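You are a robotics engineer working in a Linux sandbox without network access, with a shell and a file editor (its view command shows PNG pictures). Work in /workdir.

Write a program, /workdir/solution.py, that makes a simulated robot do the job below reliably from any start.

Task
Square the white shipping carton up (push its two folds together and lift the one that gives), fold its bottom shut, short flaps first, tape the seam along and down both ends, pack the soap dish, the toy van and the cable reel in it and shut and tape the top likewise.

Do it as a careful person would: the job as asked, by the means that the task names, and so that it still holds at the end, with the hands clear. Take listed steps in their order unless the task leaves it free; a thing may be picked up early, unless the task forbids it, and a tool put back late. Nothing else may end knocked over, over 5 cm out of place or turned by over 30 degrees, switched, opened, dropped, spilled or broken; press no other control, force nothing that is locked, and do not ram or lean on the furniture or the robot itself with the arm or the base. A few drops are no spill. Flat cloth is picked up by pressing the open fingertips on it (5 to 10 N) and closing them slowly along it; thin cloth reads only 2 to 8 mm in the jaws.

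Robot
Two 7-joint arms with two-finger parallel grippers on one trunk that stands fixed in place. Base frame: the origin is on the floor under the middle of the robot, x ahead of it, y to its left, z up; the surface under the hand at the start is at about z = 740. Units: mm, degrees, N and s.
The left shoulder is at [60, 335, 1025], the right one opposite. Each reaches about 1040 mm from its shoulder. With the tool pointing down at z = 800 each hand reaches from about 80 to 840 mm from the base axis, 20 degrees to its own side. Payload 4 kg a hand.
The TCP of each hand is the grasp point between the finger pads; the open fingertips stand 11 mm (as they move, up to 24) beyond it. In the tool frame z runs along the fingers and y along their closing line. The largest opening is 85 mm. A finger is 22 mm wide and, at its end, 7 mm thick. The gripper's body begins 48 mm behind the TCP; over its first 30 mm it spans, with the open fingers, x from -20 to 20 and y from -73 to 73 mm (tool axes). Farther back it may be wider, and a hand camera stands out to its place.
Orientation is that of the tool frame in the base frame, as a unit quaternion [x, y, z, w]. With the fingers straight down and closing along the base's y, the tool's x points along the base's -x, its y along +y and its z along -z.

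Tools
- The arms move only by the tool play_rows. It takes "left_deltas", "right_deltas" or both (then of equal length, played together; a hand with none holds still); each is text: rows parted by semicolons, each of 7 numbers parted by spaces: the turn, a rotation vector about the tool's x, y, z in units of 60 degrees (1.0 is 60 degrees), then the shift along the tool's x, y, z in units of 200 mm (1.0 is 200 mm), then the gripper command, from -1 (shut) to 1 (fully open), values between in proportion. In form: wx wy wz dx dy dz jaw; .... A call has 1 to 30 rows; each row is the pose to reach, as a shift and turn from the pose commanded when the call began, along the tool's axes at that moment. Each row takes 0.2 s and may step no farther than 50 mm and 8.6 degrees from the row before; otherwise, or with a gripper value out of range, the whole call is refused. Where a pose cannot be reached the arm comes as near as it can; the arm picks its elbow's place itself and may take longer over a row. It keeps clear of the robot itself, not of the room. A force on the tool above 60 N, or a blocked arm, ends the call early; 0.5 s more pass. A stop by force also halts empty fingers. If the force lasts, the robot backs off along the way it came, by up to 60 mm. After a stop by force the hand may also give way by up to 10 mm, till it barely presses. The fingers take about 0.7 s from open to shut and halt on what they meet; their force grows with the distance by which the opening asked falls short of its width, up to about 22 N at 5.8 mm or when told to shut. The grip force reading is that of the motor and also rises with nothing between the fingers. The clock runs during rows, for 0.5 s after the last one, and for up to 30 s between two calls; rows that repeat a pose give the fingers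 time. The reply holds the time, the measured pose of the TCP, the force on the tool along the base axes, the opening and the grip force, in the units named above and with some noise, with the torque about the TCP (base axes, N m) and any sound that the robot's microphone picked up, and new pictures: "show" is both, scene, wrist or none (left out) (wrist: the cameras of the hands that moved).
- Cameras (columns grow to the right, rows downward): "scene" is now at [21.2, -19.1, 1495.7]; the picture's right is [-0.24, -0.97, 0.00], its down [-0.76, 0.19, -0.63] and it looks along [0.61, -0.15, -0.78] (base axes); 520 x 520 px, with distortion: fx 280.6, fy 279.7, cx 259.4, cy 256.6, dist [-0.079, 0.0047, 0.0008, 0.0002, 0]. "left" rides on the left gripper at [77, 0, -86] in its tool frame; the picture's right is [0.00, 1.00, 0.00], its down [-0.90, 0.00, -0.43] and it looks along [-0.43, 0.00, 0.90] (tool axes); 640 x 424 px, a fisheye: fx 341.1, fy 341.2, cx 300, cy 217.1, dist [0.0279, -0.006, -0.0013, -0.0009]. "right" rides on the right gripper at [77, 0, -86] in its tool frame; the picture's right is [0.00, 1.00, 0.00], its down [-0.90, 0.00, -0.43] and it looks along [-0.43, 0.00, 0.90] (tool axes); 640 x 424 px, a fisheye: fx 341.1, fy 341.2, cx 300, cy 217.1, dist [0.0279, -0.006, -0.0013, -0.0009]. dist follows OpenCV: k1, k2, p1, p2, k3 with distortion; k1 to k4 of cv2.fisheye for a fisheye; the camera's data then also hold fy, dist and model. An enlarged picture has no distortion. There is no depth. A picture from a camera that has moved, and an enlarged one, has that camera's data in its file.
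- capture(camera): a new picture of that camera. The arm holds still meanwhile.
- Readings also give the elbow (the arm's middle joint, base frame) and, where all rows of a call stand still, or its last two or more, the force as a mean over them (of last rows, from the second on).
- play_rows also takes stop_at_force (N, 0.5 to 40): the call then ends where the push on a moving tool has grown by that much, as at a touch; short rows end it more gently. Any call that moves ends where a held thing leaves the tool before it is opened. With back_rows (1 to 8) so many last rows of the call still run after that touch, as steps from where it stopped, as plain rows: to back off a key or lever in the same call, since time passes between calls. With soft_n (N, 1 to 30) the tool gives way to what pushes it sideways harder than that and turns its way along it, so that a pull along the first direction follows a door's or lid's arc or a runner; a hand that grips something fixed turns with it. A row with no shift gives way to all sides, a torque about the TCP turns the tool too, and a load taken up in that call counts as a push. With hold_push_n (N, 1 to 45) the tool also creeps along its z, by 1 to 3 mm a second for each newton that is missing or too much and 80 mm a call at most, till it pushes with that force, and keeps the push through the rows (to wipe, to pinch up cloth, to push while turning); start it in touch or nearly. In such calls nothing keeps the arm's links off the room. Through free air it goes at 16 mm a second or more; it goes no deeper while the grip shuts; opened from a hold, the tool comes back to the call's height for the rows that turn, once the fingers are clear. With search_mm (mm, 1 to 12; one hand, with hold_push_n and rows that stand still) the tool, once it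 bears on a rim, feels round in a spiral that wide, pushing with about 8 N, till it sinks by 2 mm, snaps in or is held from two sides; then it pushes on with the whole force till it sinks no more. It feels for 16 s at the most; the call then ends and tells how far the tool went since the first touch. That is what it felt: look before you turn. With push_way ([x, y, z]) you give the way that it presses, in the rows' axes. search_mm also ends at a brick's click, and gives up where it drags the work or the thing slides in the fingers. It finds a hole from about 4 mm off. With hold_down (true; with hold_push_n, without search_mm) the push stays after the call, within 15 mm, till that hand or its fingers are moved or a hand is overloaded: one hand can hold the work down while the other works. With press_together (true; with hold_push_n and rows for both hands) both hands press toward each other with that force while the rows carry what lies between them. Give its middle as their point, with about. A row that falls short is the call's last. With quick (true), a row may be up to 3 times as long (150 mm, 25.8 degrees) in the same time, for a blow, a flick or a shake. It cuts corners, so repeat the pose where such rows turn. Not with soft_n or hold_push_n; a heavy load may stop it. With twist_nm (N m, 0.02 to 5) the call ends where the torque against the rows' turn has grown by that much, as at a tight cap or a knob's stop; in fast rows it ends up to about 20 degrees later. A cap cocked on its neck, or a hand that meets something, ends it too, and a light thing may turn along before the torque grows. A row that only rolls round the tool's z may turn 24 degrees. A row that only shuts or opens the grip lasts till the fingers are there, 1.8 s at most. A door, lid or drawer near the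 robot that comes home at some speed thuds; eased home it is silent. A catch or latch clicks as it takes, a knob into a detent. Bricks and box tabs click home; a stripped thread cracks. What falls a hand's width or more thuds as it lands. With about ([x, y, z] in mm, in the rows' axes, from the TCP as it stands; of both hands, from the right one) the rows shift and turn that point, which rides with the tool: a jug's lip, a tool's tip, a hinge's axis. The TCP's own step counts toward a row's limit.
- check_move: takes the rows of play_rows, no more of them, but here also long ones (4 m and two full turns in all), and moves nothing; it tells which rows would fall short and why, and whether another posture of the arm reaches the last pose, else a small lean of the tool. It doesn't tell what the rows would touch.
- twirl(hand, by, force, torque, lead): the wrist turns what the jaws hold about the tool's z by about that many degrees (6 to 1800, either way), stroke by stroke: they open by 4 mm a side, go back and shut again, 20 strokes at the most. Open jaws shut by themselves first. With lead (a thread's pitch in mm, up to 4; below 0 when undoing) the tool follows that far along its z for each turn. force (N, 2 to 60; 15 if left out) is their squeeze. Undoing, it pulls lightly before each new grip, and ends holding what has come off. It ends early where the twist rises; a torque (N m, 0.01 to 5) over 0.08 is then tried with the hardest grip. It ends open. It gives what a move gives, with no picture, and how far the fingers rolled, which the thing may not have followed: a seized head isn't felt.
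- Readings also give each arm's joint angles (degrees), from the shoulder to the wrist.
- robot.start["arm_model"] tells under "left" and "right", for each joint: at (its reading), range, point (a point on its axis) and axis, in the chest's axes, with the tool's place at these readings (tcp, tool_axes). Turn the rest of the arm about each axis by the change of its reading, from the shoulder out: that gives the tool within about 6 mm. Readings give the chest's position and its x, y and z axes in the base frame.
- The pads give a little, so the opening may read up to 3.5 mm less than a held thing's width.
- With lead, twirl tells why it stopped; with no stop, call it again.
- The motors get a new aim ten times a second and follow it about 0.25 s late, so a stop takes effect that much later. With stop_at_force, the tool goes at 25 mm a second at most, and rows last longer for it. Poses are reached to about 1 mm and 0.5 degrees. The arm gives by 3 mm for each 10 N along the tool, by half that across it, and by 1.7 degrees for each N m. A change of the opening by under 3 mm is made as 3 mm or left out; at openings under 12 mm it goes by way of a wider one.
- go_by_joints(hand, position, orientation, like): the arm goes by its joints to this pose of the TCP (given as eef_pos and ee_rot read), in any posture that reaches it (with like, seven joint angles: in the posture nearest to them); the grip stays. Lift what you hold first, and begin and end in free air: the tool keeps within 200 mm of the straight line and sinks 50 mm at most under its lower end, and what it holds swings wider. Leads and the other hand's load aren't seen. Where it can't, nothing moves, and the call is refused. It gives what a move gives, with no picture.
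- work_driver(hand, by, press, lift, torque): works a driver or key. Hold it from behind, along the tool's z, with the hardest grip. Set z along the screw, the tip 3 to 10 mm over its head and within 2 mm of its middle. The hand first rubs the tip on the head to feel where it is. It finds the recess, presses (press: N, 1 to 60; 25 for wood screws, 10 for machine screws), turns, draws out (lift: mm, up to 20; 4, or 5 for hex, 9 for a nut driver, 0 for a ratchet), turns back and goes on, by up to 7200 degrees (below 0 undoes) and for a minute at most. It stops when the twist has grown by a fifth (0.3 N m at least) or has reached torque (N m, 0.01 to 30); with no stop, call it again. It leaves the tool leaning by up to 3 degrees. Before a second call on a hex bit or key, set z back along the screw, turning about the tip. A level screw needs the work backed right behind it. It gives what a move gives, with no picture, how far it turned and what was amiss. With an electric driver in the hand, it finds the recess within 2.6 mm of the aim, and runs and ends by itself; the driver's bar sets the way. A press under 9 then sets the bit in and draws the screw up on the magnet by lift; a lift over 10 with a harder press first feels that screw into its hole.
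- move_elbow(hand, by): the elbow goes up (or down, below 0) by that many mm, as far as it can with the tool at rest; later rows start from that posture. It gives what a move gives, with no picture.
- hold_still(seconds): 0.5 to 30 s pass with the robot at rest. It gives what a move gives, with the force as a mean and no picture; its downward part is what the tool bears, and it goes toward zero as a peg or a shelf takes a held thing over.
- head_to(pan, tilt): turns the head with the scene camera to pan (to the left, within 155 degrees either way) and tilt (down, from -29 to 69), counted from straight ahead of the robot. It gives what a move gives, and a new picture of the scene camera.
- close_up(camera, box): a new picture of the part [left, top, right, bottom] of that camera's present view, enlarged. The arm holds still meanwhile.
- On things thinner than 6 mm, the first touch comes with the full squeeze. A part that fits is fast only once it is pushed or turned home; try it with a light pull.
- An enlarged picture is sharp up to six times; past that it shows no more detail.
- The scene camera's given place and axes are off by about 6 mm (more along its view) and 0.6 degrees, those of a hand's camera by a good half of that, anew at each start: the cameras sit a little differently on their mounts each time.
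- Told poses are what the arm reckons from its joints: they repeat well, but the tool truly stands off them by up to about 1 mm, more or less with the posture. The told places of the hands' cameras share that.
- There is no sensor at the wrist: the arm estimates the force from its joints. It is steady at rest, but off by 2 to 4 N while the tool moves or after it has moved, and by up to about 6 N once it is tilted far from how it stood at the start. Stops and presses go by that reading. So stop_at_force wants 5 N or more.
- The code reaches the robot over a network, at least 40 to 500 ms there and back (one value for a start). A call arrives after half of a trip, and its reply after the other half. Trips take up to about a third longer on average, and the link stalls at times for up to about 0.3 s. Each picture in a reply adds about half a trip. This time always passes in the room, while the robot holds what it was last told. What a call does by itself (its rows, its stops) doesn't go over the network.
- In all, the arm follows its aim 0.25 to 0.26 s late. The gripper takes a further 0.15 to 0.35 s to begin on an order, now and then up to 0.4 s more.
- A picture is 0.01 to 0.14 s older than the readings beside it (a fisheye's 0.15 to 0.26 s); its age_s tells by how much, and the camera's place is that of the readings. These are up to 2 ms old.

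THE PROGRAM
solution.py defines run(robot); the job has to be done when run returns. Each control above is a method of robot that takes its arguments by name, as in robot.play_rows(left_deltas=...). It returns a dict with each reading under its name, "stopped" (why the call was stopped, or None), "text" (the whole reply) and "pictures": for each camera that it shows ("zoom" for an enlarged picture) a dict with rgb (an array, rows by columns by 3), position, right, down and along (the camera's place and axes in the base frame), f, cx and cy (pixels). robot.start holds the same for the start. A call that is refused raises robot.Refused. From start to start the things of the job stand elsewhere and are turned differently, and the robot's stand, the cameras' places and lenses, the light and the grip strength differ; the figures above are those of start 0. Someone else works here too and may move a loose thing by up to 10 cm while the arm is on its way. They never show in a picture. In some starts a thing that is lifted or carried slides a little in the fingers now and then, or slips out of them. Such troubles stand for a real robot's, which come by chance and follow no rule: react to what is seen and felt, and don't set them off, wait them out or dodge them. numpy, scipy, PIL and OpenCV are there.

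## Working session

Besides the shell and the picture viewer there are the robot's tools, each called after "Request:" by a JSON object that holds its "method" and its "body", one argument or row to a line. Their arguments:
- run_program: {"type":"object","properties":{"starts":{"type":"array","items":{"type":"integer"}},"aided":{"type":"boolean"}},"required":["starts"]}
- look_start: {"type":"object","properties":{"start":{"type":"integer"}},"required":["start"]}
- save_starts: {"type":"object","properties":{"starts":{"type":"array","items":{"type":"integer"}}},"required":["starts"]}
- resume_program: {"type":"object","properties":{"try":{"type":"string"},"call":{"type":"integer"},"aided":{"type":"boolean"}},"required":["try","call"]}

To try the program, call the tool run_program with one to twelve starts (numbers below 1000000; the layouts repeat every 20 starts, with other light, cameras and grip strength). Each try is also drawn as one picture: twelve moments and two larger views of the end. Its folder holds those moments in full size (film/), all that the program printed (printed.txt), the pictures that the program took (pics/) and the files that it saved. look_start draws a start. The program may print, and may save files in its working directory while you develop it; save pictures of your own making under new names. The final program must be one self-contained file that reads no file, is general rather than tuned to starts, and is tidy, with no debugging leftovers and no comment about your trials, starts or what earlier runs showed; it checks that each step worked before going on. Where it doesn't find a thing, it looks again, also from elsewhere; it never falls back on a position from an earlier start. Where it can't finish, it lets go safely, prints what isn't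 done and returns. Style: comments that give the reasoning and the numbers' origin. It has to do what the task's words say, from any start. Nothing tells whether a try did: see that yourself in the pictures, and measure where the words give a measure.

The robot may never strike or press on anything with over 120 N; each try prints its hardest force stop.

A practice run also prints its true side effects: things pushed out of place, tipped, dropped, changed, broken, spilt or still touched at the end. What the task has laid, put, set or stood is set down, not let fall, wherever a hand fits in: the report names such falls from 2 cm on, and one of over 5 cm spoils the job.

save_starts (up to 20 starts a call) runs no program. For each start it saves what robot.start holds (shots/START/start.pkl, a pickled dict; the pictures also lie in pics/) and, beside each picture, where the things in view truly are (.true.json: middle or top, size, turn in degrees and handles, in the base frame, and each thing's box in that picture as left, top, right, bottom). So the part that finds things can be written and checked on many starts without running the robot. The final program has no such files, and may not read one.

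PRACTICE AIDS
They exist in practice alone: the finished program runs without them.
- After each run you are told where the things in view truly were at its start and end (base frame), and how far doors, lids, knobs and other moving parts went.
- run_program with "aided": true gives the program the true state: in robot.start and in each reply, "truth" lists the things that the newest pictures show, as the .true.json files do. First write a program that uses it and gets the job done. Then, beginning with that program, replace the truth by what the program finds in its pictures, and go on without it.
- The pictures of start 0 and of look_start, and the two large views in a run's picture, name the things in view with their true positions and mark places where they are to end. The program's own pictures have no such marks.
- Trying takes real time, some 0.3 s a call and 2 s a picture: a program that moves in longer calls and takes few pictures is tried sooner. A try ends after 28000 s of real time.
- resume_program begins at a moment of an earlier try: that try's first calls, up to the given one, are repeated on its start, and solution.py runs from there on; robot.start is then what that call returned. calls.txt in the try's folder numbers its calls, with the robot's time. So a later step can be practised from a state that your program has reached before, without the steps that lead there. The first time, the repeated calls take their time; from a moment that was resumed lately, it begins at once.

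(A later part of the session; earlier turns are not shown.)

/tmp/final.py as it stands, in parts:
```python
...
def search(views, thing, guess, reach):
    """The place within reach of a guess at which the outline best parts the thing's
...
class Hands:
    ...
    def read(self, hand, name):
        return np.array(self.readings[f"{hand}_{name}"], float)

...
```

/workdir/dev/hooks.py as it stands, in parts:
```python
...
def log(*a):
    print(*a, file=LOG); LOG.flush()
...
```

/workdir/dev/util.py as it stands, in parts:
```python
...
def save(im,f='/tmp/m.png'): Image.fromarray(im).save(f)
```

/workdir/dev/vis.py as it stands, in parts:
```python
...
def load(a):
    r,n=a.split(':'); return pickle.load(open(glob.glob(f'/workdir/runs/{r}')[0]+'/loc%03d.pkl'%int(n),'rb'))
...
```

```bash
cd /workdir && s=95; n=$(grep -n "TROUBLE" runs/056_start$s/log.txt | sed -n 1p | cut -d: -f1); sed -n "$((n-6)),$((n+75))p" runs/056_start$s/log.txt | grep -v "JOINTS\|GUN None" | cut -c1-170
```

```text
323 t652 travel | L p[468 380 962] e[0.0 -0.5 -0.3] F[-1.9 0.9 1.1] M[-0.1 -0.2 0.0] w85 q[-46 30 -57 99 27 66 149]
  LOC 41 tape gun 1 guess [504 406 12] seen [509.7 407.5 12.5] 1.00
326 t655 travel | L p[474 382 962] e[-0.2 -0.2 -0.2] F[-1.9 0.0 -1.5] M[0.1 -0.3 0.0] w55 q[-45 30 -56 98 27 67 149]
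327 t663 come_down | L p[474 382 772] e[0.0 -0.8 -0.4] F[-0.7 -0.3 1.3] M[0.0 -0.1 0.2] w55 q[-34 46 -40 111 46 40 133]
328 t665 grip | L p[474 382 772] e[-0.4 0.0 0.0] F[-0.8 0.1 -0.1] M[-0.0 -0.2 0.2] w22 q[-34 46 -40 111 46 40 133]
   TEXT 330 stopped in row 8 (left hand): the held thing left the tool; the commanded pose is now the measured one
!! TROUBLE 330 tape:1429 fetch:1253 go:1729 go:585 stopped in row 8 (left hand): the held thing left the tool; the commanded pose is now the measured one
330 t668 fetch | L p[474 382 878] e[0.0 0.0 0.0] F[-1.0 0.8 -2.0] M[-0.1 -0.0 0.1] w0 q[-41 36 -51 105 34 55 142]
331 t668 grip | L p[474 382 878] e[0.1 0.1 0.1] F[-1.0 0.5 -1.8] M[-0.1 -0.1 0.1] w0 q[-41 37 -51 105 34 55 142]
333 t671 retreat | L p[474 381 918] e[0.0 -0.8 0.0] F[-1.7 -0.4 -2.0] M[0.1 -0.2 0.1] w0 q[-43 33 -54 102 30 61 146] | R p[392 -391 1190] e[0.5 -0.1 -0.1] F[-0.8 0.6 -1.2
334 t672 travel | R p[389 -391 1151] e[-0.1 0.2 -0.0] F[-0.3 -0.4 -0.2] M[0.1 -0.1 -0.0] w0 q[-35 6 -29 82 4 95 0]
335 t678 travel | L p[389 390 1151] e[0.2 -1.0 -0.2] F[-1.2 0.2 -3.4] M[0.0 -0.1 0.1] w0 q[-34 6 -27 82 3 95 0]
336 t678 travel | L p[389 390 1150] e[0.3 -0.9 -0.4] F[-1.4 0.2 -3.5] M[0.0 -0.1 0.1] w0 q[-34 6 -27 82 3 95 1] | R p[389 -391 1151] e[0.0 0.3 0.2] F[-0.9 0.1 0.3] M[-0.1
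  LOC 42 tape gun 1 guess [470 380 0] seen [546.9 367.6 23.2 0.7 90.0] 0.76
340 t704 travel | L p[586 367 1119] e[-0.6 -0.7 -0.6] F[-1.4 -0.1 -0.7] M[0.1 -0.1 0.1] w85 q[-17 34 -30 50 16 100 -6]
  LOC 43 tape gun 1 guess [547 368 23 1 90] seen [551.1 356.5 22.1 -11.2 90.0] 0.75
343 t707 travel | L p[577 291 1055] e[-0.4 -0.3 -0.1] F[-0.2 1.5 -0.3] M[-0.2 -0.0 0.1] w0 q[-9 31 -25 65 13 86 -36]
344 t715 come_down | L p[577 292 864] e[-0.7 -0.1 -0.6] F[0.1 -1.8 -0.2] M[0.2 0.1 0.1] w0 q[-10 41 -24 86 18 57 -41]
345 t720 topple | L p[534 398 865] e[0.1 -0.0 0.0] F[-2.6 -2.3 -1.0] M[0.3 -0.3 0.0] w0 q[-23 36 -23 95 18 52 -29]
346 t723 travel | L p[389 390 1150] e[-0.0 -0.7 -0.3] F[-1.4 0.0 -1.1] M[-0.0 -0.1 0.1] w0 q[-36 6 -30 82 4 95 -0] | R p[389 -391 1151] e[0.0 0.3 0.1] F[-1.5 -0.4 -1.1] M
  LOC 44 tape gun 1 guess [470 380 0] seen [507.4 436.3 44.1 1.1 90.0] 0.81
350 t749 travel | L p[548 436 1119] e[0.4 0.0 -0.8] F[-1.4 -1.0 -1.3] M[0.2 -0.1 0.0] w85 q[-28 29 -31 58 15 96 2]
  LOC 45 tape gun 1 guess [507 436 44 1 90] seen [511.1 428.5 47.1 -7.9 90.0] 0.66
353 t752 travel | L p[562 380 1055] e[-0.3 -0.6 -0.2] F[-2.2 0.8 -0.6] M[-0.1 -0.2 0.1] w0 q[-17 29 -20 68 9 84 -49]
354 t760 come_down | L p[562 380 865] e[0.1 -0.4 0.0] F[-0.4 -1.1 0.6] M[0.2 -0.1 0.1] w0 q[-18 39 -19 89 14 55 -53]
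355 t766 topple | L p[478 459 865] e[-0.1 -0.2 -0.3] F[0.1 -1.2 0.3] M[0.1 -0.0 0.1] w0 q[-30 32 -19 103 13 48 -42]
356 t768 travel | L p[389 390 1151] e[-0.3 -0.8 0.0] F[-1.9 0.9 -2.6] M[-0.1 -0.1 -0.0] w0 q[-36 6 -30 82 4 95 0] | R p[389 -391 1151] e[0.0 0.2 0.1] F[-0.6 -0.8 -0.9] M[
  LOC 46 tape gun 1 guess [470 380 0] seen [441.1 488.0 67.5 3.3 90.0] 0.76
360 t797 travel | L p[481 488 1119] e[0.0 0.2 -0.7] F[-1.7 0.9 -1.1] M[-0.1 -0.2 0.1] w85 q[-40 21 -30 70 10 92 12]
  LOC 47 tape gun 1 guess [441 488 68 3 90] seen [444.6 478.5 69.0 7.0 90.0] 0.73
363 t801 travel | L p[510 453 1054] e[-0.3 -0.6 -0.6] F[-1.7 1.4 -0.1] M[-0.1 -0.2 0.1] w0 q[-25 23 -14 77 6 81 -58]
364 t810 come_down | L p[510 453 865] e[-0.1 -0.2 -0.3] F[-1.1 1.1 0.3] M[-0.1 -0.1 0.1] w0 q[-25 34 -14 97 10 50 -62]
365 t815 topple | L p[402 495 865] e[-0.1 -0.0 -0.1] F[0.4 -1.6 -2.4] M[0.3 0.1 -0.1] w0 q[-36 25 -14 114 9 42 -52]
366 t818 travel | L p[389 391 1151] e[-0.3 -0.3 0.1] F[-1.5 0.1 -2.4] M[0.0 -0.1 0.1] w0 q[-34 6 -27 82 3 95 1] | R p[389 -391 1151] e[0.0 0.2 0.2] F[-1.0 -0.6 -1.2] M[0.
  LOC 48 tape gun 1 guess [470 380 0] seen [359.2 505.5 90.9 3.7 90.0] 0.79
370 t847 travel | L p[399 506 1120] e[0.0 0.1 0.4] F[-0.7 -0.3 -1.3] M[0.1 -0.1 0.1] w84 q[-44 10 -20 82 4 88 24]
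  LOC 49 tape gun 1 guess [359 505 91 4 90] seen [363.6 496.0 93.3 6.2 90.0] 0.83
373 t852 travel | L p[294 492 1055] e[0.0 -0.3 0.2] F[-0.5 -1.2 -0.2] M[0.3 0.1 0.1] w0 q[-45 -2 -10 107 -0 75 -58]
374 t860 come_down | L p[293 491 865] e[-0.4 -0.7 0.1] F[-2.0 1.1 -1.7] M[-0.2 -0.2 0.1] w0 q[-46 15 -13 130 6 35 -65]
375 t865 topple | L p[409 498 865] e[0.2 -0.3 -0.2] F[-2.8 -1.2 -1.9] M[0.2 -0.3 -0.1] w0 q[-36 26 -13 113 8 43 -76]
376 t869 travel | L p[389 391 1151] e[0.2 -0.2 -0.2] F[-1.6 -1.6 -1.9] M[0.2 -0.1 0.0] w0 q[-32 6 -25 82 3 95 1] | R p[389 -391 1151] e[0.0 0.3 0.2] F[-0.9 -1.0 -0.6] M[0
  LOC 50 tape gun 1 guess [470 380 0] seen [442.0 497.8 68.2 3.6 90.0] 0.77
380 t901 travel | L p[482 497 1120] e[-0.3 -0.4 0.3] F[-2.5 -0.8 -1.2] M[0.1 -0.3 0.0] w85 q[-39 21 -27 69 10 92 13]
  LOC 51 tape gun 1 guess [442 498 68 4 90] seen [445.4 488.1 69.4 7.1 90.0] 0.73
383 t905 travel | L p[511 463 1055] e[-0.3 -0.3 0.3] F[-1.7 0.0 -1.2] M[0.1 -0.2 0.1] w0 q[-26 23 -14 76 6 81 -58]
384 t913 come_down | L p[511 464 865] e[0.1 0.0 -0.3] F[-1.0 0.1 -0.2] M[0.0 -0.1 0.1] w0 q[-25 34 -12 97 9 50 -61]
385 t918 topple | L p[403 504 866] e[0.1 -0.3 0.6] F[0.5 -0.3 -1.4] M[0.0 -0.1 0.1] w0 q[-36 25 -12 113 8 42 -50]
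386 t922 travel | L p[389 391 1151] e[-0.3 -0.4 0.1] F[-1.0 0.6 -0.8] M[-0.1 -0.1 0.1] w0 q[-32 5 -25 82 3 95 1] | R p[389 -391 1151] e[0.0 0.2 0.2] F[-0.8 0.5 -0.6] M[-0
  LOC 52 tape gun 1 guess [470 380 0] seen [360.0 514.6 91.8 4.3 90.0] 0.80
390 t948 travel | L p[400 515 1120] e[0.4 0.1 -0.4] F[-0.9 0.4 1.0] M[-0.0 -0.0 0.0] w85 q[-46 11 -22 81 4 88 24]
  LOC 53 tape gun 1 guess [360 515 92 4 90] seen [364.4 505.0 93.8 6.0 90.0] 0.85
393 t952 travel | L p[295 500 1055] e[0.1 -0.2 -0.1] F[-2.8 -1.0 -0.5] M[0.3 -0.4 0.1] w0 q[-47 -2 -11 107 -0 75 -57]
394 t961 come_down | L p[295 500 865] e[0.8 -0.4 0.2] F[-2.2 -0.4 2.6] M[0.1 -0.2 0.1] w0 q[-46 16 -12 130 6 35 -64]
395 t966 topple | L p[409 508 865] e[-0.1 0.1 0.2] F[-2.4 -1.1 -1.1] M[0.2 -0.3 0.2] w0 q[-35 26 -10 112 7 43 -74]
396 t970 travel | L p[390 391 1151] e[0.4 -0.1 0.6] F[-2.5 0.0 -3.2] M[0.1 -0.3 0.1] w0 q[-32 6 -25 82 3 95 1] | R p[389 -391 1151] e[-0.1 0.2 0.2] F[-1.5 -0.2 -0.1] M[0.
  LOC 54 tape gun 1 guess [470 380 0] seen [442.2 507.9 68.8 3.6 90.0] 0.75
400 t1000 travel | L p[482 508 1120] e[-0.1 0.1 0.2] F[-1.9 1.2 -1.4] M[-0.1 -0.3 0.1] w85 q[-39 22 -26 68 10 92 15]
  LOC 55 tape gun 1 guess [442 508 69 4 90] seen [445.9 498.2 70.1 7.1 90.0] 0.72
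403 t1004 travel | L p[512 474 1055] e[-0.1 -0.1 0.4] F[-1.7 -0.1 -1.6] M[-0.1 -0.2 0.0] w0 q[-25 24 -11 75 4 82 -56]
404 t1012 come_down | L p[512 475 865] e[-0.1 0.3 0.1] F[-3.2 0.4 -0.3] M[-0.1 -0.5 0.1] w0 q[-25 34 -11 96 8 51 -59]
405 t1018 topple | L p[404 514 866] e[-0.1 0.5 0.6] F[-0.5 2.0 0.6] M[-0.3 0.0 0.1] w0 q[-36 26 -10 112 6 43 -48]
406 t1021 travel | L p[389 391 1151] e[-0.3 0.2 0.2] F[-2.1 0.7 -2.3] M[0.0 -0.2 0.1] w0 q[-29 5 -22 82 3 95 1] | R p[389 -391 1151] e[0.0 0.3 0.2] F[-1.3 -1.1 -0.5] M[0.
  LOC 56 tape gun 1 guess [470 380 0] seen [359.9 523.9 92.2 3.9 90.0] 0.78
410 t1052 travel | L p[400 524 1120] e[-0.1 -0.1 0.0] F[-3.0 1.3 -1.5] M[-0.1 -0.4 0.1] w85 q[-45 12 -19 80 4 88 26]
  LOC 57 tape gun 1 guess [360 524 92 4 90] seen [364.2 514.3 94.5 6.1 90.0] 0.84
413 t1056 travel | L p[294 509 1055] e[-0.4 -0.1 0.3] F[-2.0 -1.1 -1.0] M[0.2 -0.4 0.1] w0 q[-46 -1 -8 106 -0 75 -56]
```

```bash
cd /workdir && sed -n 500,520p runs/056_start87/log.txt | cut -c1-200; sed -n 140,156p runs/056_start87/log.txt | cut -c1-200; sed -n 520,530p runs/056_start87/calls.txt | cut -c1-200; python3 - <<'E'
import pickle,glob
from PIL import Image
ims=[]
for r,n in (('056_start95',42),('056_start95',43),('056_start95',48),('056_start95',49),('056_start87',20),('056_start87',58)):
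    d=pickle.load(open(f'runs/{r}/loc{n:03d}.pkl','rb')); im=Image.fromarray(d['pics'][0]['rgb'])
    if im.size[0]==520 and r.endswith('95'): im=im.crop((60,150,300,330)).resize((640,480),Image.LANCZOS)
    ims.append(im)
W=Image.new('RGB',(1920,1000))
for k,i in enumerate(ims): W.paste(i,(640*(k%3),480*(k//3)))
W.save('/tmp/m.png')
E
```

```text
   TEXT 518 heard: rip
518 t1164 roll | L p[610 235 968] e[1.4 2.2 -0.1] F[-1.0 3.0 -9.2] M[0.2 -1.1 0.6] w22 q[-20 51 1 83 113 -86 -109]
   TEXT 519 heard: rip
519 t1165 roll | L p[610 234 950] e[2.0 2.7 0.0] F[-1.1 3.6 -8.1] M[0.4 -1.3 0.7] w22 q[-20 52 1 84 113 -85 -107]
   TEXT 520 heard: rip
520 t1167 roll | L p[610 234 931] e[2.0 2.5 0.2] F[-0.8 4.8 -7.9] M[0.4 -1.2 0.8] w22 q[-20 54 1 84 113 -84 -105]
521 t1168 cut | L p[593 219 949] e[0.8 1.8 0.2] F[-1.9 2.0 -10.7] M[-0.0 -1.2 0.6] w22 q[-18 46 2 92 113 -78 -98]
   TEXT 522 heard: snap
522 t1170 cut | L p[578 204 966] e[2.4 1.8 0.2] F[-0.4 3.3 -10.2] M[0.1 -1.4 0.6] w22 q[-16 39 2 99 112 -72 -93]
523 t1172 lay_strip | L p[569 196 1108] e[-0.4 -0.0 -0.4] F[-4.3 1.7 -10.4] M[-0.3 -0.9 0.4] w22 q[-10 19 4 96 120 -70 -104]
524 t1173 lay_strip | R p[358 13 944] e[0.3 -0.6 0.5] F[-0.5 -1.7 -0.7] M[0.2 -0.2 0.0] w70 q[27 29 -33 93 17 63 -23]
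525 t1176 travel | R p[390 -391 1150] e[0.3 -0.7 -0.3] F[0.7 -1.0 -0.5] M[0.1 0.1 -0.1] w70 q[-18 5 -9 83 2 95 3]
   TEXT 526 heard: thud / stopped in row 12 (left hand): the held thing left the tool; the commanded pose is now the measured one
!! TROUBLE 526 put_back:1283 unwind:627 go:1729 go:585 stopped in row 12 (left hand): the held thing left the tool; the commanded pose is now the measured one
526 t1179 unwind | L p[500 470 1052] e[0.0 0.0 0.0] F[-4.0 -0.7 -3.9] M[-0.1 -0.6 0.6] w0 q[-39 33 14 85 128 -97 -81]
527 t1180 grip | L p[500 470 1052] e[0.0 -0.2 0.1] F[-4.0 -0.1 -4.5] M[-0.2 -0.7 0.5] w0 q[-39 33 14 85 128 -97 -81]
   TEXT 528 heard: thud
529 t1182 retreat | L p[488 500 1076] e[0.3 0.3 -0.0] F[-2.5 1.6 -5.9] M[-0.4 -0.6 0.3] w0 q[-42 34 14 80 128 -102 -82] | R p[392 -391 1190] e[0.7 -0.4 -0.2] F[0.1 -0.3 -1.5] M[-0.0 -0.2 0.0] w70 q[-1
530 t1183 travel | R p[389 -391 1150] e[-0.1 0.0 -0.3] F[1.0 0.4 1.4] M[0.0 0.0 -0.2] w70 q[-18 5 -9 83 2 95 3]
531 t1187 travel | L p[389 391 1150] e[0.1 -0.0 -0.6] F[-0.8 1.0 1.2] M[-0.2 -0.1 0.1] w0 q[56 7 76 85 174 -95 -166]
532 t1188 unwind | L p[389 391 1150] e[0.3 -0.1 -0.6] F[-0.6 0.8 1.1] M[-0.1 -0.1 0.1] w0 q[55 7 76 85 174 -95 -166]
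139 t293 roll | L p[612 235 1036] e[0.8 0.4 -0.3] F[-3.8 1.0 -10.5] M[-0.2 -0.7 0.4] w22 q[124 -69 104 82 -7 60 25]
140 t294 roll | L p[611 234 1035] e[1.2 0.7 -1.2] F[-4.1 1.4 -9.9] M[-0.2 -0.9 0.6] w22 q[124 -69 104 82 -6 60 25]
141 t294 roll | L p[610 233 1036] e[1.5 1.5 -0.3] F[-2.4 2.3 -9.8] M[-0.1 -1.0 0.6] w22 q[124 -68 103 83 -7 59 25]
142 t295 roll | L p[609 232 1036] e[2.1 1.8 -0.6] F[-1.9 3.4 -10.3] M[-0.0 -1.1 0.5] w22 q[124 -68 103 83 -6 59 25]
   TEXT 143 heard: rip
143 t296 roll | L p[608 232 1035] e[2.3 3.2 -1.0] F[-0.7 3.2 -9.6] M[0.2 -1.1 0.5] w22 q[124 -68 103 84 -6 59 25]
   TEXT 144 heard: rip
144 t297 roll | L p[607 232 1018] e[3.0 3.6 -0.5] F[0.4 3.1 -8.3] M[0.4 -1.2 0.5] w22 q[124 -70 104 85 -6 57 26]
   TEXT 145 heard: rip
145 t299 roll | L p[607 231 999] e[3.4 3.4 -0.6] F[-1.5 2.3 -9.5] M[0.2 -1.4 0.7] w22 q[124 -72 105 85 -4 56 28]
146 t300 cut | L p[591 216 1017] e[2.3 1.9 -0.7] F[-0.5 3.2 -11.3] M[0.0 -1.2 0.2] w22 q[122 -65 103 92 -4 50 30]
   TEXT 147 heard: snap
147 t302 cut | L p[574 201 1033] e[3.0 2.7 -1.3] F[-1.2 4.1 -10.6] M[0.1 -1.4 0.4] w22 q[120 -59 100 98 -2 44 30]
148 t304 lay_strip | L p[566 194 1176] e[0.8 0.6 -1.1] F[-4.5 -1.1 -7.8] M[0.1 -0.8 0.5] w22 q[116 -40 90 90 -4 53 26]
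149 t305 lay_strip | R p[358 14 1012] e[-0.2 0.3 0.5] F[1.4 -0.9 -0.5] M[0.1 0.2 -0.1] w71 q[26 25 -35 85 15 74 -21]
150 t308 travel | R p[388 -391 1151] e[-1.4 0.0 0.3] F[0.3 -0.3 -0.2] M[0.1 0.1 -0.2] w71 q[-17 4 -8 83 2 95 2]
151 t311 unwind | L p[501 470 1018] e[1.0 0.3 -1.6] F[-5.4 0.1 -8.1] M[-0.1 -1.0 0.6] w22 q[93 -64 95 89 10 69 49]
520 1166.7 s play_rows
521 1168.2 s play_rows
522 1169.8 s play_rows
523 1171.7 s play_rows
524 1173.1 s play_rows
525 1176.2 s play_rows
526 1178.9 s play_rows
527 1179.6 s play_rows
528 1180.7 s hold_still
529 1182.0 s play_rows
530 1183.2 s play_rows
```

View /tmp/m.png

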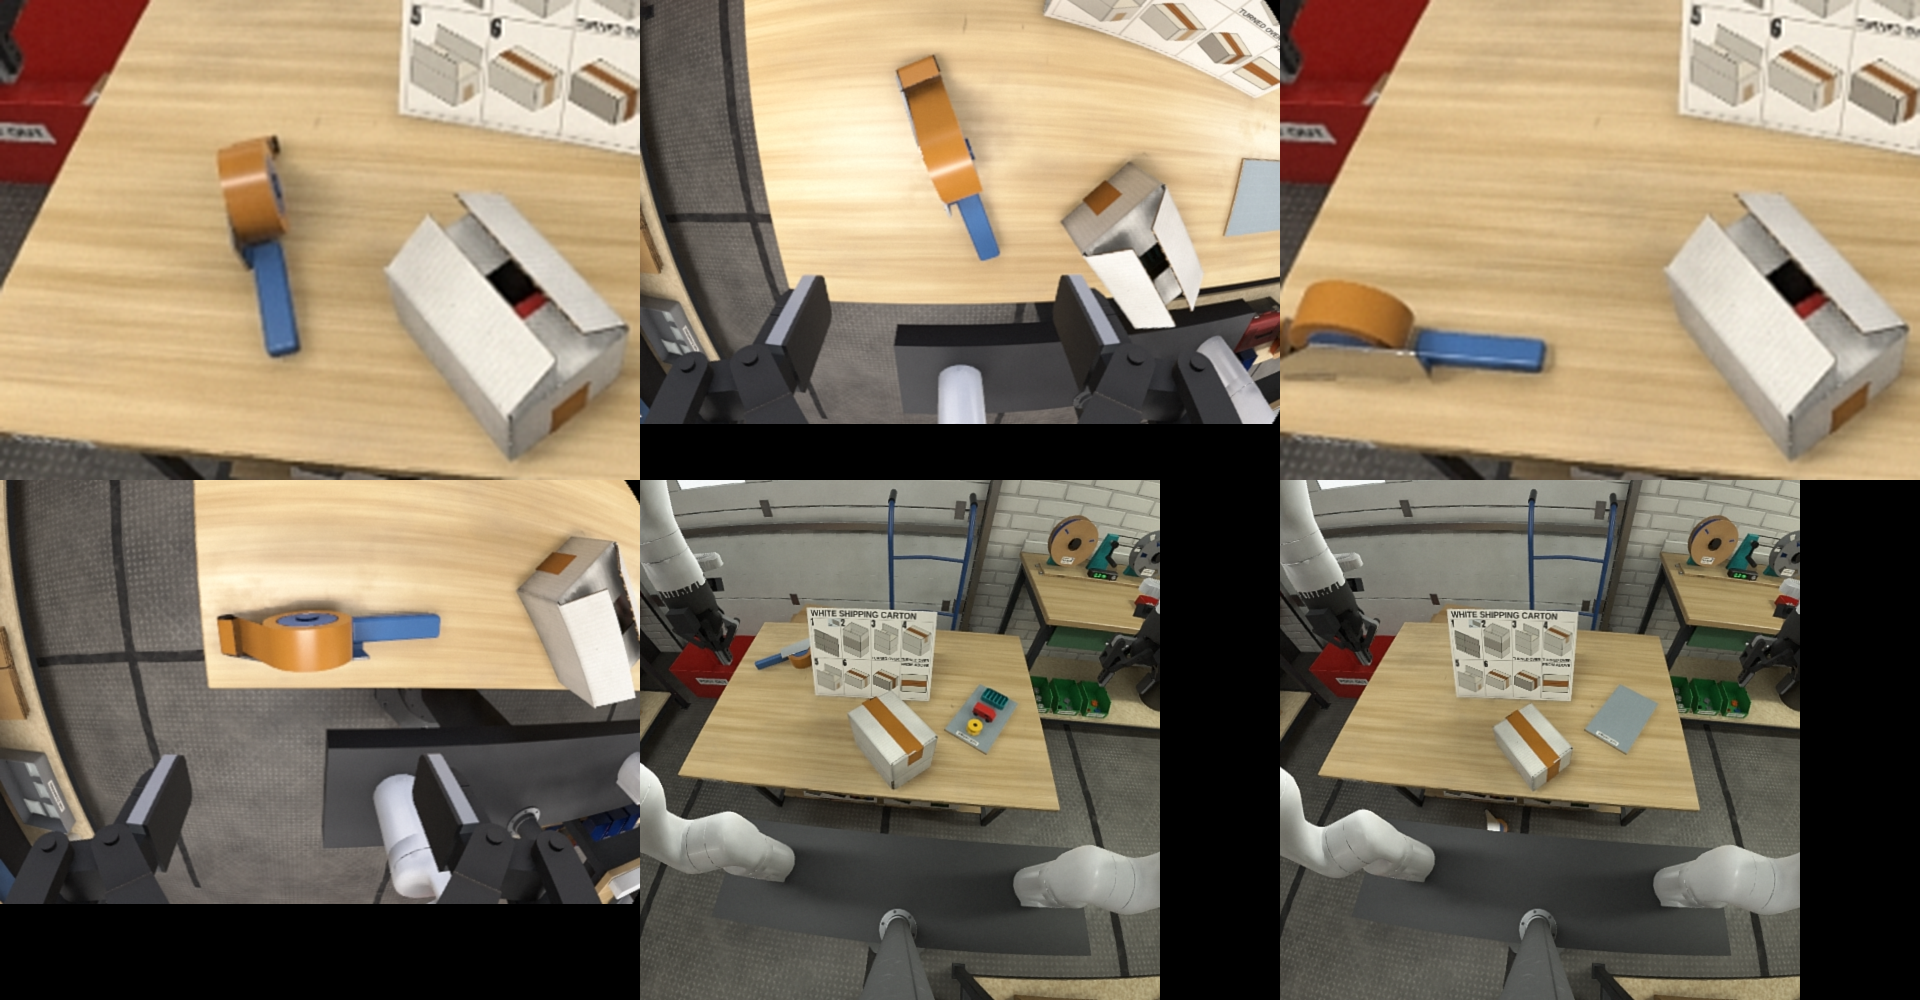

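```bash
cd /workdir && python3 - <<'E'
import glob,re
for f in sorted(glob.glob('runs/0[3-5]*/log.txt')):
    L=open(f).read().split('\n')
    for k,l in enumerate(L):
        if l.startswith('!! TROUBLE') and 'left hand): the held thing' in l:
            where=' '.join(w.split(':')[0] for w in l.split()[3:7]); row=re.search(r'row (\d+)',l)
            p=next((re.search(r'L p\[(.*?)\]',x)[1] for x in L[k+1:k+4] if 'L p[' in x),'?')
            seen=next((re.search(r'seen \[(.*?)\] (\S+)',x).group(1,2) for x in L[k+1:k+60] if 'LOC' in x and 'tape gun' in x),'?')
            print(f.split('/')[1],where,row and row[1],'|',p,'->',seen)
E
grep -c topple runs/*/log.txt | grep -v ":0"; grep -h "Trouble\|left the tool" /dev/null; n=$(grep -n "TROUBLE" runs/056_start93/log.txt | sed -n 1p | cut -d: -f1); sed -n "$((n-95)),$((n+1))p" runs/056_start93/log.txt | grep -v JOINTS | cut -c1-110 | awk 'NR<12 || NR>38'
```

```text
042_start12 seat travel go go 4 | 382 449 1059 -> ('383.4 403.9 341.3', '0.98')
042_start2 seat travel go go 7 | 373 480 1171 -> ('289.4 285.2 245.6', '0.56')
043_start14 put_back travel go go 16 | 429 482 1171 -> ?
043_start19 seat travel go go 8 | 392 353 1170 -> ('374.5 99.7 309.9', '0.40')
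043_start3 tape fetch go go 10 | 430 451 922 -> ('181.6 318.7 214.4', '0.33')
043_start7 seat travel go go 5 | 463 473 1110 -> ('390.9 416.9 89.0', '0.38')
048_start21 put_back travel go go 16 | 429 411 1170 -> ('387.9 558.3 306.9 24.3 -90.0', '0.75')
048_start21 turn_over lead go go 16 | 393 349 1048 -> ('540.8 285.9 278.2 0.0 180.0', '0.56')
048_start29 tape fetch go go 10 | 432 411 923 -> ('478.6 394.8 19.8 0.0 0.0', '0.82')
048_start29 seat travel go go 10 | 409 289 1170 -> ('348.6 459.2 8.0 0.0 180.0', '0.65')
050_start61 attempt tape put_back unwind None | 479 435 1188 -> ('591.1 576.8 160.5 0.0 0.0', '0.88')
050_start63 seat travel go go 10 | 419 351 1170 -> ('401.3 341.3 64.1 0.0 0.0', '0.91')
050_start63 seat travel go go 1 | 437 452 924 -> ('502.9 445.4 35.0 0.0 180.0', '0.76')
052_start61 f tape put_back unwind None | 475 435 1186 -> ('471.3 317.6 165.3 0.0 180.0', '0.62')
053_start75 put_back travel go go 14 | 483 404 1170 -> ('373.2 189.0 179.7 0.0 180.0', '0.53')
053_start76 put_back travel go go 5 | 502 420 1221 -> ('603.4 299.2 191.9 0.0 180.0', '0.54')
053_start77 attempt tape put_back unwind None | 457 440 1276 -> ('398.4 298.2 67.8 0.0 180.0', '0.55')
053_start78 attempt tape put_back unwind None | 436 409 1272 -> ('395.1 241.0 52.0 0.0 0.0', '0.86')
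053_start82 attempt tape put_back unwind None | 485 362 1252 -> ('367.4 154.0 46.9 0.0 0.0', '0.84')
056_start85 put_back travel go go 4 | 490 463 1110 -> ('666.8 319.0 38.1 0.0 0.0', '0.75')
056_start87 put_back travel go go 11 | 498 470 1110 -> ('818.0 467.7 296.2 0.0 180.0', '0.54')
056_start87 put_back unwind go go 12 | 500 470 1052 -> ('366.9 33.4 29.5 0.0 180.0', '0.24')
056_start93 put_back travel go go 26 | 466 319 1110 -> ('513.4 217.4 38.5 0.0 180.0', '0.60')
056_start95 tape fetch go go 8 | 474 382 878 -> ('546.9 367.6 23.2 0.7 90.0', '0.76')
runs/047_start3/log.txt:5
runs/048_start21/log.txt:51
runs/056_start95/log.txt:14
331 t716 travel | L p[417 304 962] e[-0.4 -0.7 0.2] F[0.3 -1.3 0.5] M[0.2 0.1 -0.0] w85 q[-40 22 -58 108 21 62
  LOC 40 tape gun 1 guess [459 318 354] seen [463.0 317.2 354.7] 0.99
334 t719 travel | L p[422 304 962] e[0.2 0.3 0.3] F[0.6 -1.3 1.4] M[0.1 0.2 -0.0] w55 q[-39 22 -58 107 21 62 1
335 t728 come_down | L p[422 304 772] e[0.3 -0.0 0.5] F[0.1 -1.4 -0.4] M[0.2 -0.1 0.1] w55 q[-22 41 -36 121 46
336 t729 grip | L p[422 304 772] e[0.3 -0.0 0.3] F[0.1 -1.2 -0.4] M[0.3 0.1 0.0] w22 q[-22 41 -36 121 46 32 13
338 t733 fetch | L p[422 304 922] e[0.8 -0.1 0.1] F[-0.3 -0.6 -2.8] M[0.0 0.2 -0.1] w22 q[-37 27 -56 111 26 57
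340 t743 travel | L p[380 120 1150] e[0.0 0.3 0.5] F[-0.7 -1.7 -3.4] M[0.5 -0.0 -0.0] w22 q[13 11 -25 76 4 94 
341 t744 travel | R p[389 -390 1150] e[-0.2 0.7 -0.4] F[1.5 -0.8 -0.4] M[0.2 0.2 -0.1] w0 q[-37 6 -31 82 4 95 
  GUN None model centre [407.8 81.8 1121.9] [406.8 85.8 1147.0]
  LOC 41 tape gun 1 guess [0 0 20 0] seen [16.2 -1.0 15.2 -16.9] 0.91
345 t751 travel | R p[443 -12 1196] e[0.2 -0.9 1.0] F[2.1 -1.2 0.3] M[0.3 0.4 0.2] w0 q[17 20 -8 62 -27 93 -10
372 t798 roll | L p[266 -77 1032] e[-0.5 -0.7 2.9] F[-0.5 -2.4 2.8] M[0.4 -0.5 0.1] w22 q[37 19 -66 125 84 64 
373 t798 roll | L p[265 -76 1032] e[-1.4 -0.8 4.2] F[-1.2 -3.1 4.8] M[0.4 -0.5 0.1] w22 q[37 19 -66 125 84 64 
374 t800 roll | L p[280 -62 1032] e[-0.8 0.3 2.4] F[-1.3 -2.9 3.1] M[0.4 -0.8 0.1] w22 q[32 16 -66 127 85 60 -
   TEXT 375 heard: snap, rip
375 t802 roll | L p[296 -48 1032] e[0.1 1.0 2.4] F[-0.3 -1.2 2.0] M[0.4 -0.6 0.1] w22 q[25 14 -68 129 86 55 -9
376 t803 roll | L p[311 -36 1032] e[0.1 0.4 2.6] F[0.6 -1.8 1.9] M[0.4 -0.5 0.1] w22 q[19 12 -68 130 87 50 -92
377 t804 roll | L p[312 -35 1031] e[0.3 0.7 3.1] F[0.3 -1.9 3.6] M[0.6 -0.7 0.1] w22 q[20 12 -68 130 87 50 -92
378 t807 lay_strip | R p[448 -88 923] e[-0.2 -0.7 -0.2] F[1.3 -1.2 0.2] M[0.4 0.4 0.0] w70 q[10 31 -32 94 18 6
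379 t810 roll | L p[351 1 1047] e[-0.1 0.9 2.5] F[1.5 -1.2 1.0] M[0.1 -0.4 -0.1] w22 q[3 -6 -50 132 66 8 -65]
380 t811 roll | L p[351 -0 1047] e[0.0 -0.7 3.3] F[0.2 -1.8 5.4] M[0.6 -0.3 0.0] w22 q[2 -6 -51 132 68 9 -66]
   TEXT 381 heard: snap, rip
381 t814 roll | L p[400 42 1059] e[1.3 -1.3 3.5] F[2.6 -0.5 4.0] M[0.1 -0.0 -0.3] w22 q[98 -13 57 132 12 7 -0]
   TEXT 382 heard: rip
382 t817 roll | L p[448 86 1060] e[1.0 -0.4 4.2] F[0.2 -2.5 7.0] M[0.1 0.1 0.1] w22 q[114 -31 80 126 9 16 12]
   TEXT 383 heard: rip
383 t820 roll | L p[494 128 1050] e[0.0 -1.1 4.0] F[-0.5 -1.9 6.4] M[-0.4 0.3 0.0] w22 q[118 -47 88 117 9 26 1
   TEXT 384 heard: rip
384 t822 roll | L p[538 168 1031] e[-0.4 -0.6 3.7] F[0.1 -1.7 5.3] M[-0.6 0.6 -0.1] w22 q[120 -60 93 106 8 38 
385 t825 lay_strip | R p[358 13 924] e[0.2 -0.5 0.4] F[0.6 -0.1 -0.3] M[0.0 0.2 0.0] w70 q[27 31 -32 95 18 60 
386 t827 hold_down | R p[358 13 862] e[0.5 0.1 9.4] F[-3.4 -5.1 20.8] M[0.1 0.1 0.1] w63 q[29 36 -31 100 23 51
   TEXT 387 heard: rip
387 t828 roll | L p[557 186 1027] e[-1.0 -0.9 3.7] F[0.0 -1.8 3.6] M[-0.6 0.4 0.0] w22 q[120 -63 94 101 8 42 2
388 t832 lay_strip | L p[621 243 965] e[0.4 -0.0 -0.1] F[1.2 -1.4 -1.8] M[0.7 -0.2 -0.1] w22 q[125 -80 100 80 
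389 t834 roll | L p[618 241 970] e[0.2 0.4 0.5] F[2.1 -0.9 -4.1] M[0.3 -0.1 -0.3] w22 q[125 -79 100 81 6 60 22
390 t835 roll | L p[617 239 971] e[0.9 0.3 0.7] F[2.7 -0.2 -4.2] M[0.4 -0.2 -0.3] w22 q[125 -79 100 81 6 60 22
391 t836 roll | L p[616 239 971] e[0.8 1.0 0.8] F[2.8 -1.1 -4.9] M[0.5 -0.4 -0.1] w22 q[125 -79 100 82 6 59 22
   TEXT 392 heard: rip
392 t836 roll | L p[614 238 970] e[1.2 1.8 -0.2] F[3.2 1.5 -4.0] M[0.6 -0.7 0.1] w22 q[125 -79 100 82 6 59 22]
   TEXT 393 heard: rip
393 t838 roll | L p[614 238 952] e[2.3 2.6 0.5] F[4.8 2.6 -3.3] M[0.7 -0.6 -0.0] w22 q[125 -80 100 83 7 58 23]
   TEXT 394 heard: rip
394 t840 roll | L p[614 238 933] e[1.8 2.8 0.3] F[6.7 1.7 -3.5] M[0.7 -0.6 -0.2] w22 q[125 -82 101 83 8 57 24]
395 t841 cut | L p[597 222 952] e[1.0 1.4 0.2] F[4.3 1.7 -4.2] M[0.7 -0.5 -0.2] w22 q[123 -76 100 91 11 50 24]
   TEXT 396 heard: snap
396 t843 cut | L p[580 207 969] e[1.3 1.7 0.3] F[4.5 0.2 -4.9] M[0.5 -0.6 -0.1] w22 q[122 -70 99 99 13 42 23]
397 t845 lay_strip | L p[573 200 1112] e[0.6 1.1 0.3] F[1.8 -1.1 -5.0] M[0.2 -0.1 -0.2] w22 q[118 -50 88 94 12
398 t847 lay_strip | R p[358 13 943] e[0.4 -0.4 0.2] F[0.1 -0.6 -0.5] M[0.1 0.1 -0.1] w71 q[27 29 -33 93 18 63
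399 t851 travel | R p[390 -391 1151] e[0.8 -0.1 -0.1] F[0.6 -1.5 -0.7] M[0.3 -0.0 0.0] w71 q[-17 4 -8 83 2 95 
400 t854 unwind | L p[500 470 1020] e[0.4 0.5 -0.3] F[0.3 -0.5 -4.1] M[0.2 -0.2 0.0] w22 q[94 -70 86 88 20 72 
412 t878 travel | L p[475 299 916] e[-0.2 -0.3 0.0] F[-0.3 -1.5 -3.2] M[0.2 0.3 0.0] w22 q[-28 31 -47 102 26 5
413 t884 put_back | L p[422 304 777] e[0.8 0.2 5.2] F[-0.4 -0.3 11.4] M[-0.1 -0.1 0.2] w22 q[-20 40 -34 121 43
414 t887 grip | L p[422 304 777] e[0.3 0.1 5.0] F[-0.4 -0.5 -1.3] M[0.0 -0.1 -0.0] w56 q[-20 40 -34 121 42 33 
416 t890 put_back | L p[421 304 893] e[-0.4 -0.2 0.6] F[-0.9 -1.0 -0.6] M[0.1 -0.2 -0.0] w56 q[-32 27 -50 114 
417 t896 travel | L p[389 392 1151] e[0.1 0.5 0.3] F[0.4 -1.5 -1.8] M[0.2 0.1 -0.0] w56 q[-33 5 -26 82 3 95 1]
418 t902 travel | L p[522 161 973] e[-0.1 0.7 -0.3] F[0.3 0.3 0.5] M[0.0 0.1 0.1] w85 q[-2 37 -26 74 2 79 -63]
  LOC 44 Box 53.5 90 90 2 guess [410 60 42] seen [411.7 59.6 42.3] 0.61
!! TROUBLE 421 <module>:74 run:1787 attempt:1683 tape:1436 the tape does not cover the seam and both ends
422 t906 retreat | L p[529 168 1012] e[-0.7 0.1 0.5] F[0.1 -1.2 0.4] M[0.1 0.1 -0.3] w85 q[-2 36 -26 68 2 86 -
```

```bash
cd /workdir && n=$(grep -n "TROUBLE" runs/056_start93/log.txt | sed -n 1p | cut -d: -f1); sed -n "$((n-110)),$((n+1))p" runs/056_start93/log.txt | grep -v JOINTS | cut -c1-120 | awk '/^345 /{p=1} p{print} /^376 /{exit}'; echo; for f in runs/05[036]_*/log.txt; do c=$(grep -c "snap" $f); echo -n "$(echo $f | grep -o 'start[0-9]*'):$c "; done; echo; grep -n "LOC.*gun" runs/047_start3/log.txt | head -5 | cut -c1-140;  grep -n "LOC.*gun\|TROUBLE" runs/048_start21/log.txt | head -14 | cut -c1-160; ls runs/048_start21/*.pkl | grep state
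```

```text
345 t751 travel | R p[443 -12 1196] e[0.2 -0.9 1.0] F[2.1 -1.2 0.3] M[0.3 0.4 0.2] w0 q[17 20 -8 62 -27 93 -102]
346 t755 seat | R p[438 6 1102] e[0.0 -0.6 -0.3] F[3.4 -1.3 0.6] M[0.3 0.5 0.2] w0 q[18 21 -9 78 -27 76 -96]
347 t757 seat | R p[448 -30 1157] e[-0.1 1.1 -0.7] F[2.4 -1.6 -0.2] M[0.3 0.3 0.2] w0 q[14 20 -8 70 -27 87 -96]
348 t758 travel | L p[380 120 1150] e[0.4 0.5 0.1] F[-0.2 -1.5 -3.8] M[0.4 0.0 0.0] w22 q[13 11 -25 76 5 94 -143]
349 t761 travel | R p[389 -390 1151] e[-0.3 0.5 0.1] F[-0.1 0.4 -0.7] M[0.0 -0.0 -0.1] w0 q[-19 5 -10 83 2 95 2]
  GUN None model centre [407.8 81.8 1121.9] [406.8 85.8 1147.0]
  LOC 42 tape gun 1 guess [0 0 20 0] seen [17.1 2.2 41.2 -19.7] 0.87
353 t770 travel | L p[267 -76 1094] e[0.1 0.0 0.4] F[0.9 -2.3 -4.6] M[0.2 0.1 0.1] w22 q[10 -5 -66 120 51 30 -64]
354 t774 travel | R p[460 106 987] e[-0.5 0.9 -0.9] F[1.0 -0.5 -0.1] M[0.1 0.1 0.1] w85 q[35 45 -29 55 20 84 -17]
  LOC 43 Box 53.5 90 50 1 guess [410 60 42] seen [415.3 63.6 42.0] 0.86
357 t778 hold_down | R p[461 107 862] e[0.8 1.6 8.9] F[0.0 -3.2 13.5] M[0.0 -0.0 0.1] w63 q[34 51 -28 68 23 66 -21]
358 t781 lay_strip | L p[262 -81 982] e[-0.1 -0.5 -0.1] F[0.9 -0.4 -5.2] M[-0.1 0.0 0.0] w22 q[35 23 -64 132 96 57 -114]
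359 t782 roll | L p[276 -67 984] e[0.3 0.0 0.3] F[-0.1 -1.3 -3.6] M[0.1 -0.1 0.1] w22 q[30 21 -64 134 98 53 -114]
360 t783 roll | L p[278 -66 984] e[0.3 -0.3 0.5] F[-0.3 -2.4 -4.5] M[0.2 -0.2 0.2] w22 q[29 21 -64 134 98 52 -113]
361 t784 roll | L p[278 -65 984] e[-0.5 -0.3 0.5] F[-0.4 -2.3 -4.3] M[-0.1 0.1 0.1] w22 q[29 20 -65 134 98 52 -114]
362 t785 roll | L p[280 -64 984] e[-0.7 -0.2 0.1] F[-1.5 -3.4 -5.3] M[-0.1 0.1 0.2] w22 q[28 20 -65 134 99 51 -114]
363 t786 roll | L p[281 -62 984] e[-1.0 -0.2 0.2] F[-1.8 -3.3 -4.6] M[-0.2 0.2 0.3] w22 q[27 20 -65 134 99 50 -114]
   TEXT 364 heard: rip
364 t787 roll | L p[282 -61 984] e[-1.0 -0.6 0.4] F[-2.3 -3.8 -4.4] M[-0.4 0.4 0.2] w22 q[26 19 -65 135 99 49 -114]
   TEXT 365 heard: snap, rip
365 t788 roll | L p[284 -61 1004] e[-1.4 -1.5 0.0] F[-2.5 -3.3 -5.6] M[-0.5 0.4 0.1] w22 q[22 15 -67 133 94 44 -108]
   TEXT 366 heard: rip
366 t790 roll | L p[284 -61 1022] e[-1.3 -1.4 -0.1] F[-2.7 -2.7 -5.0] M[-0.5 0.5 -0.1] w22 q[16 11 -70 130 88 41 -101]
367 t793 lay_strip | L p[271 -72 1046] e[-0.3 -0.5 0.1] F[0.2 -2.7 -4.9] M[0.1 0.0 0.3] w22 q[31 15 -68 124 81 60 -92]
368 t794 roll | L p[265 -78 1035] e[0.1 -0.4 0.6] F[1.1 -0.6 -3.6] M[-0.1 0.0 -0.0] w22 q[36 18 -66 124 83 63 -95]
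369 t795 roll | L p[266 -77 1035] e[0.4 0.0 1.5] F[0.6 -2.5 -1.1] M[0.3 -0.2 0.1] w22 q[36 18 -66 125 83 63 -95]
370 t796 roll | L p[265 -76 1034] e[-0.3 0.3 1.5] F[0.9 -2.4 -0.1] M[0.3 -0.5 0.1] w22 q[36 18 -66 125 84 64 -95]
371 t797 roll | L p[266 -76 1032] e[-0.2 -0.1 1.7] F[0.1 -2.2 1.3] M[0.3 -0.6 0.0] w22 q[37 19 -66 125 84 64 -95]
372 t798 roll | L p[266 -77 1032] e[-0.5 -0.7 2.9] F[-0.5 -2.4 2.8] M[0.4 -0.5 0.1] w22 q[37 19 -66 125 84 64 -95]
373 t798 roll | L p[265 -76 1032] e[-1.4 -0.8 4.2] F[-1.2 -3.1 4.8] M[0.4 -0.5 0.1] w22 q[37 19 -66 125 84 64 -96]
374 t800 roll | L p[280 -62 1032] e[-0.8 0.3 2.4] F[-1.3 -2.9 3.1] M[0.4 -0.8 0.1] w22 q[32 16 -66 127 85 60 -94]
   TEXT 375 heard: snap, rip
375 t802 roll | L p[296 -48 1032] e[0.1 1.0 2.4] F[-0.3 -1.2 2.0] M[0.4 -0.6 0.1] w22 q[25 14 -68 129 86 55 -93]
376 t803 roll | L p[311 -36 1032] e[0.1 0.4 2.6] F[0.6 -1.8 1.9] M[0.4 -0.5 0.1] w22 q[19 12 -68 130 87 50 -92]

start60:3 start61:2 start62:0 start63:2 start64:2 start65:2 start66:2 start67:2 start68:2 start69:2 start70:2 start71:2 start72:2 start73:2 start74:2 start75:2 start76:3 start77:2 start78:2 start79:2 start80:2 start81:2 start82:1 start83:2 start84:2 start85:2 start86:2 start87:2 start88:2 start89:2 start90:2 start91:2 start92:2 start93:6 start94:2 start95:1 
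14:  LOC 1 tape gun 1 guess [430 300 0] seen [350.5 460.0 36.8 -2.2 90.0] 0.58
17:  LOC 2 tape gun 1 guess [351 460 37 -2 90] seen [356.6 451.5 33.4 33.7 -90.0] 0.64
22:  LOC 3 tape gun 1 guess [430 300 0] seen [382.5 395.1 352.4 31.0 -90.0] 0.82
25:  LOC 4 tape gun 1 guess [382 395 352 31 -90] seen [388.4 388.5 351.8 31.9 -90.0] 0.66
30:  LOC 5 tape gun 1 guess [430 300 0] seen [376.3 483.3 29.2 27.4 -90.0] 0.61
9:  LOC 2 tape gun 1 guess [460 420 0] seen [448.6 428.1 354.8] 0.79 err [1.6 -9.9 360.8]
76:  LOC 16 tape gun 1 guess [449 428 355] seen [446.7 438.2 353.9] 0.99 err [-0.3 0.2 359.9]
84:  LOC 17 tape gun 1 guess [0 0 20 0] seen [15.3 -2.0 36.5 -18.2] 0.87
172:!! TROUBLE 169 put_back:1212 travel:629 go:1650 go:569 stopped in row 16 (left hand): the held thing left the tool; the commanded pose is now the measured o
180:  LOC 19 tape gun 1 guess [430 300 0] seen [387.9 558.3 306.9 24.3 -90.0] 0.75
183:  LOC 20 tape gun 1 guess [388 558 307 24 -90] seen [388.7 569.4 309.0 20.9 -90.0] 0.79
188:  LOC 21 tape gun 1 guess [430 300 0] seen [323.4 516.2 299.9 29.0 -90.0] 0.71
191:  LOC 22 tape gun 1 guess [323 516 300 29 -90] seen [321.7 528.5 299.0 27.7 -90.0] 0.72
196:  LOC 23 tape gun 1 guess [430 300 0] seen [406.0 630.7 340.6 40.9 -90.0] 0.70
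199:  LOC 24 tape gun 1 guess [406 631 341 41 -90] seen [421.7 666.4 14.5 0.0 180.0] 0.56
202:  LOC 25 tape gun 1 guess [422 666 14 0 180] seen [421.3 666.5 14.5 0.0 180.0] 0.58
218:  LOC 26 tape gun 1 guess [430 300 0] seen [413.8 476.0 89.2 0.0 180.0] 0.50
221:  LOC 27 tape gun 1 guess [414 476 89 0 180] seen [409.4 486.6 86.6 0.0 180.0] 0.52
226:!! TROUBLE 229 turn_over:1134 lead:1104 go:1650 go:569 stopped in row 16 (left hand): the held thing left the tool; the commanded pose is now the measured o
runs/048_start21/state01.pkl
runs/048_start21/state02.pkl
runs/048_start21/state03.pkl
runs/048_start21/state04.pkl
runs/048_start21/state05.pkl
```

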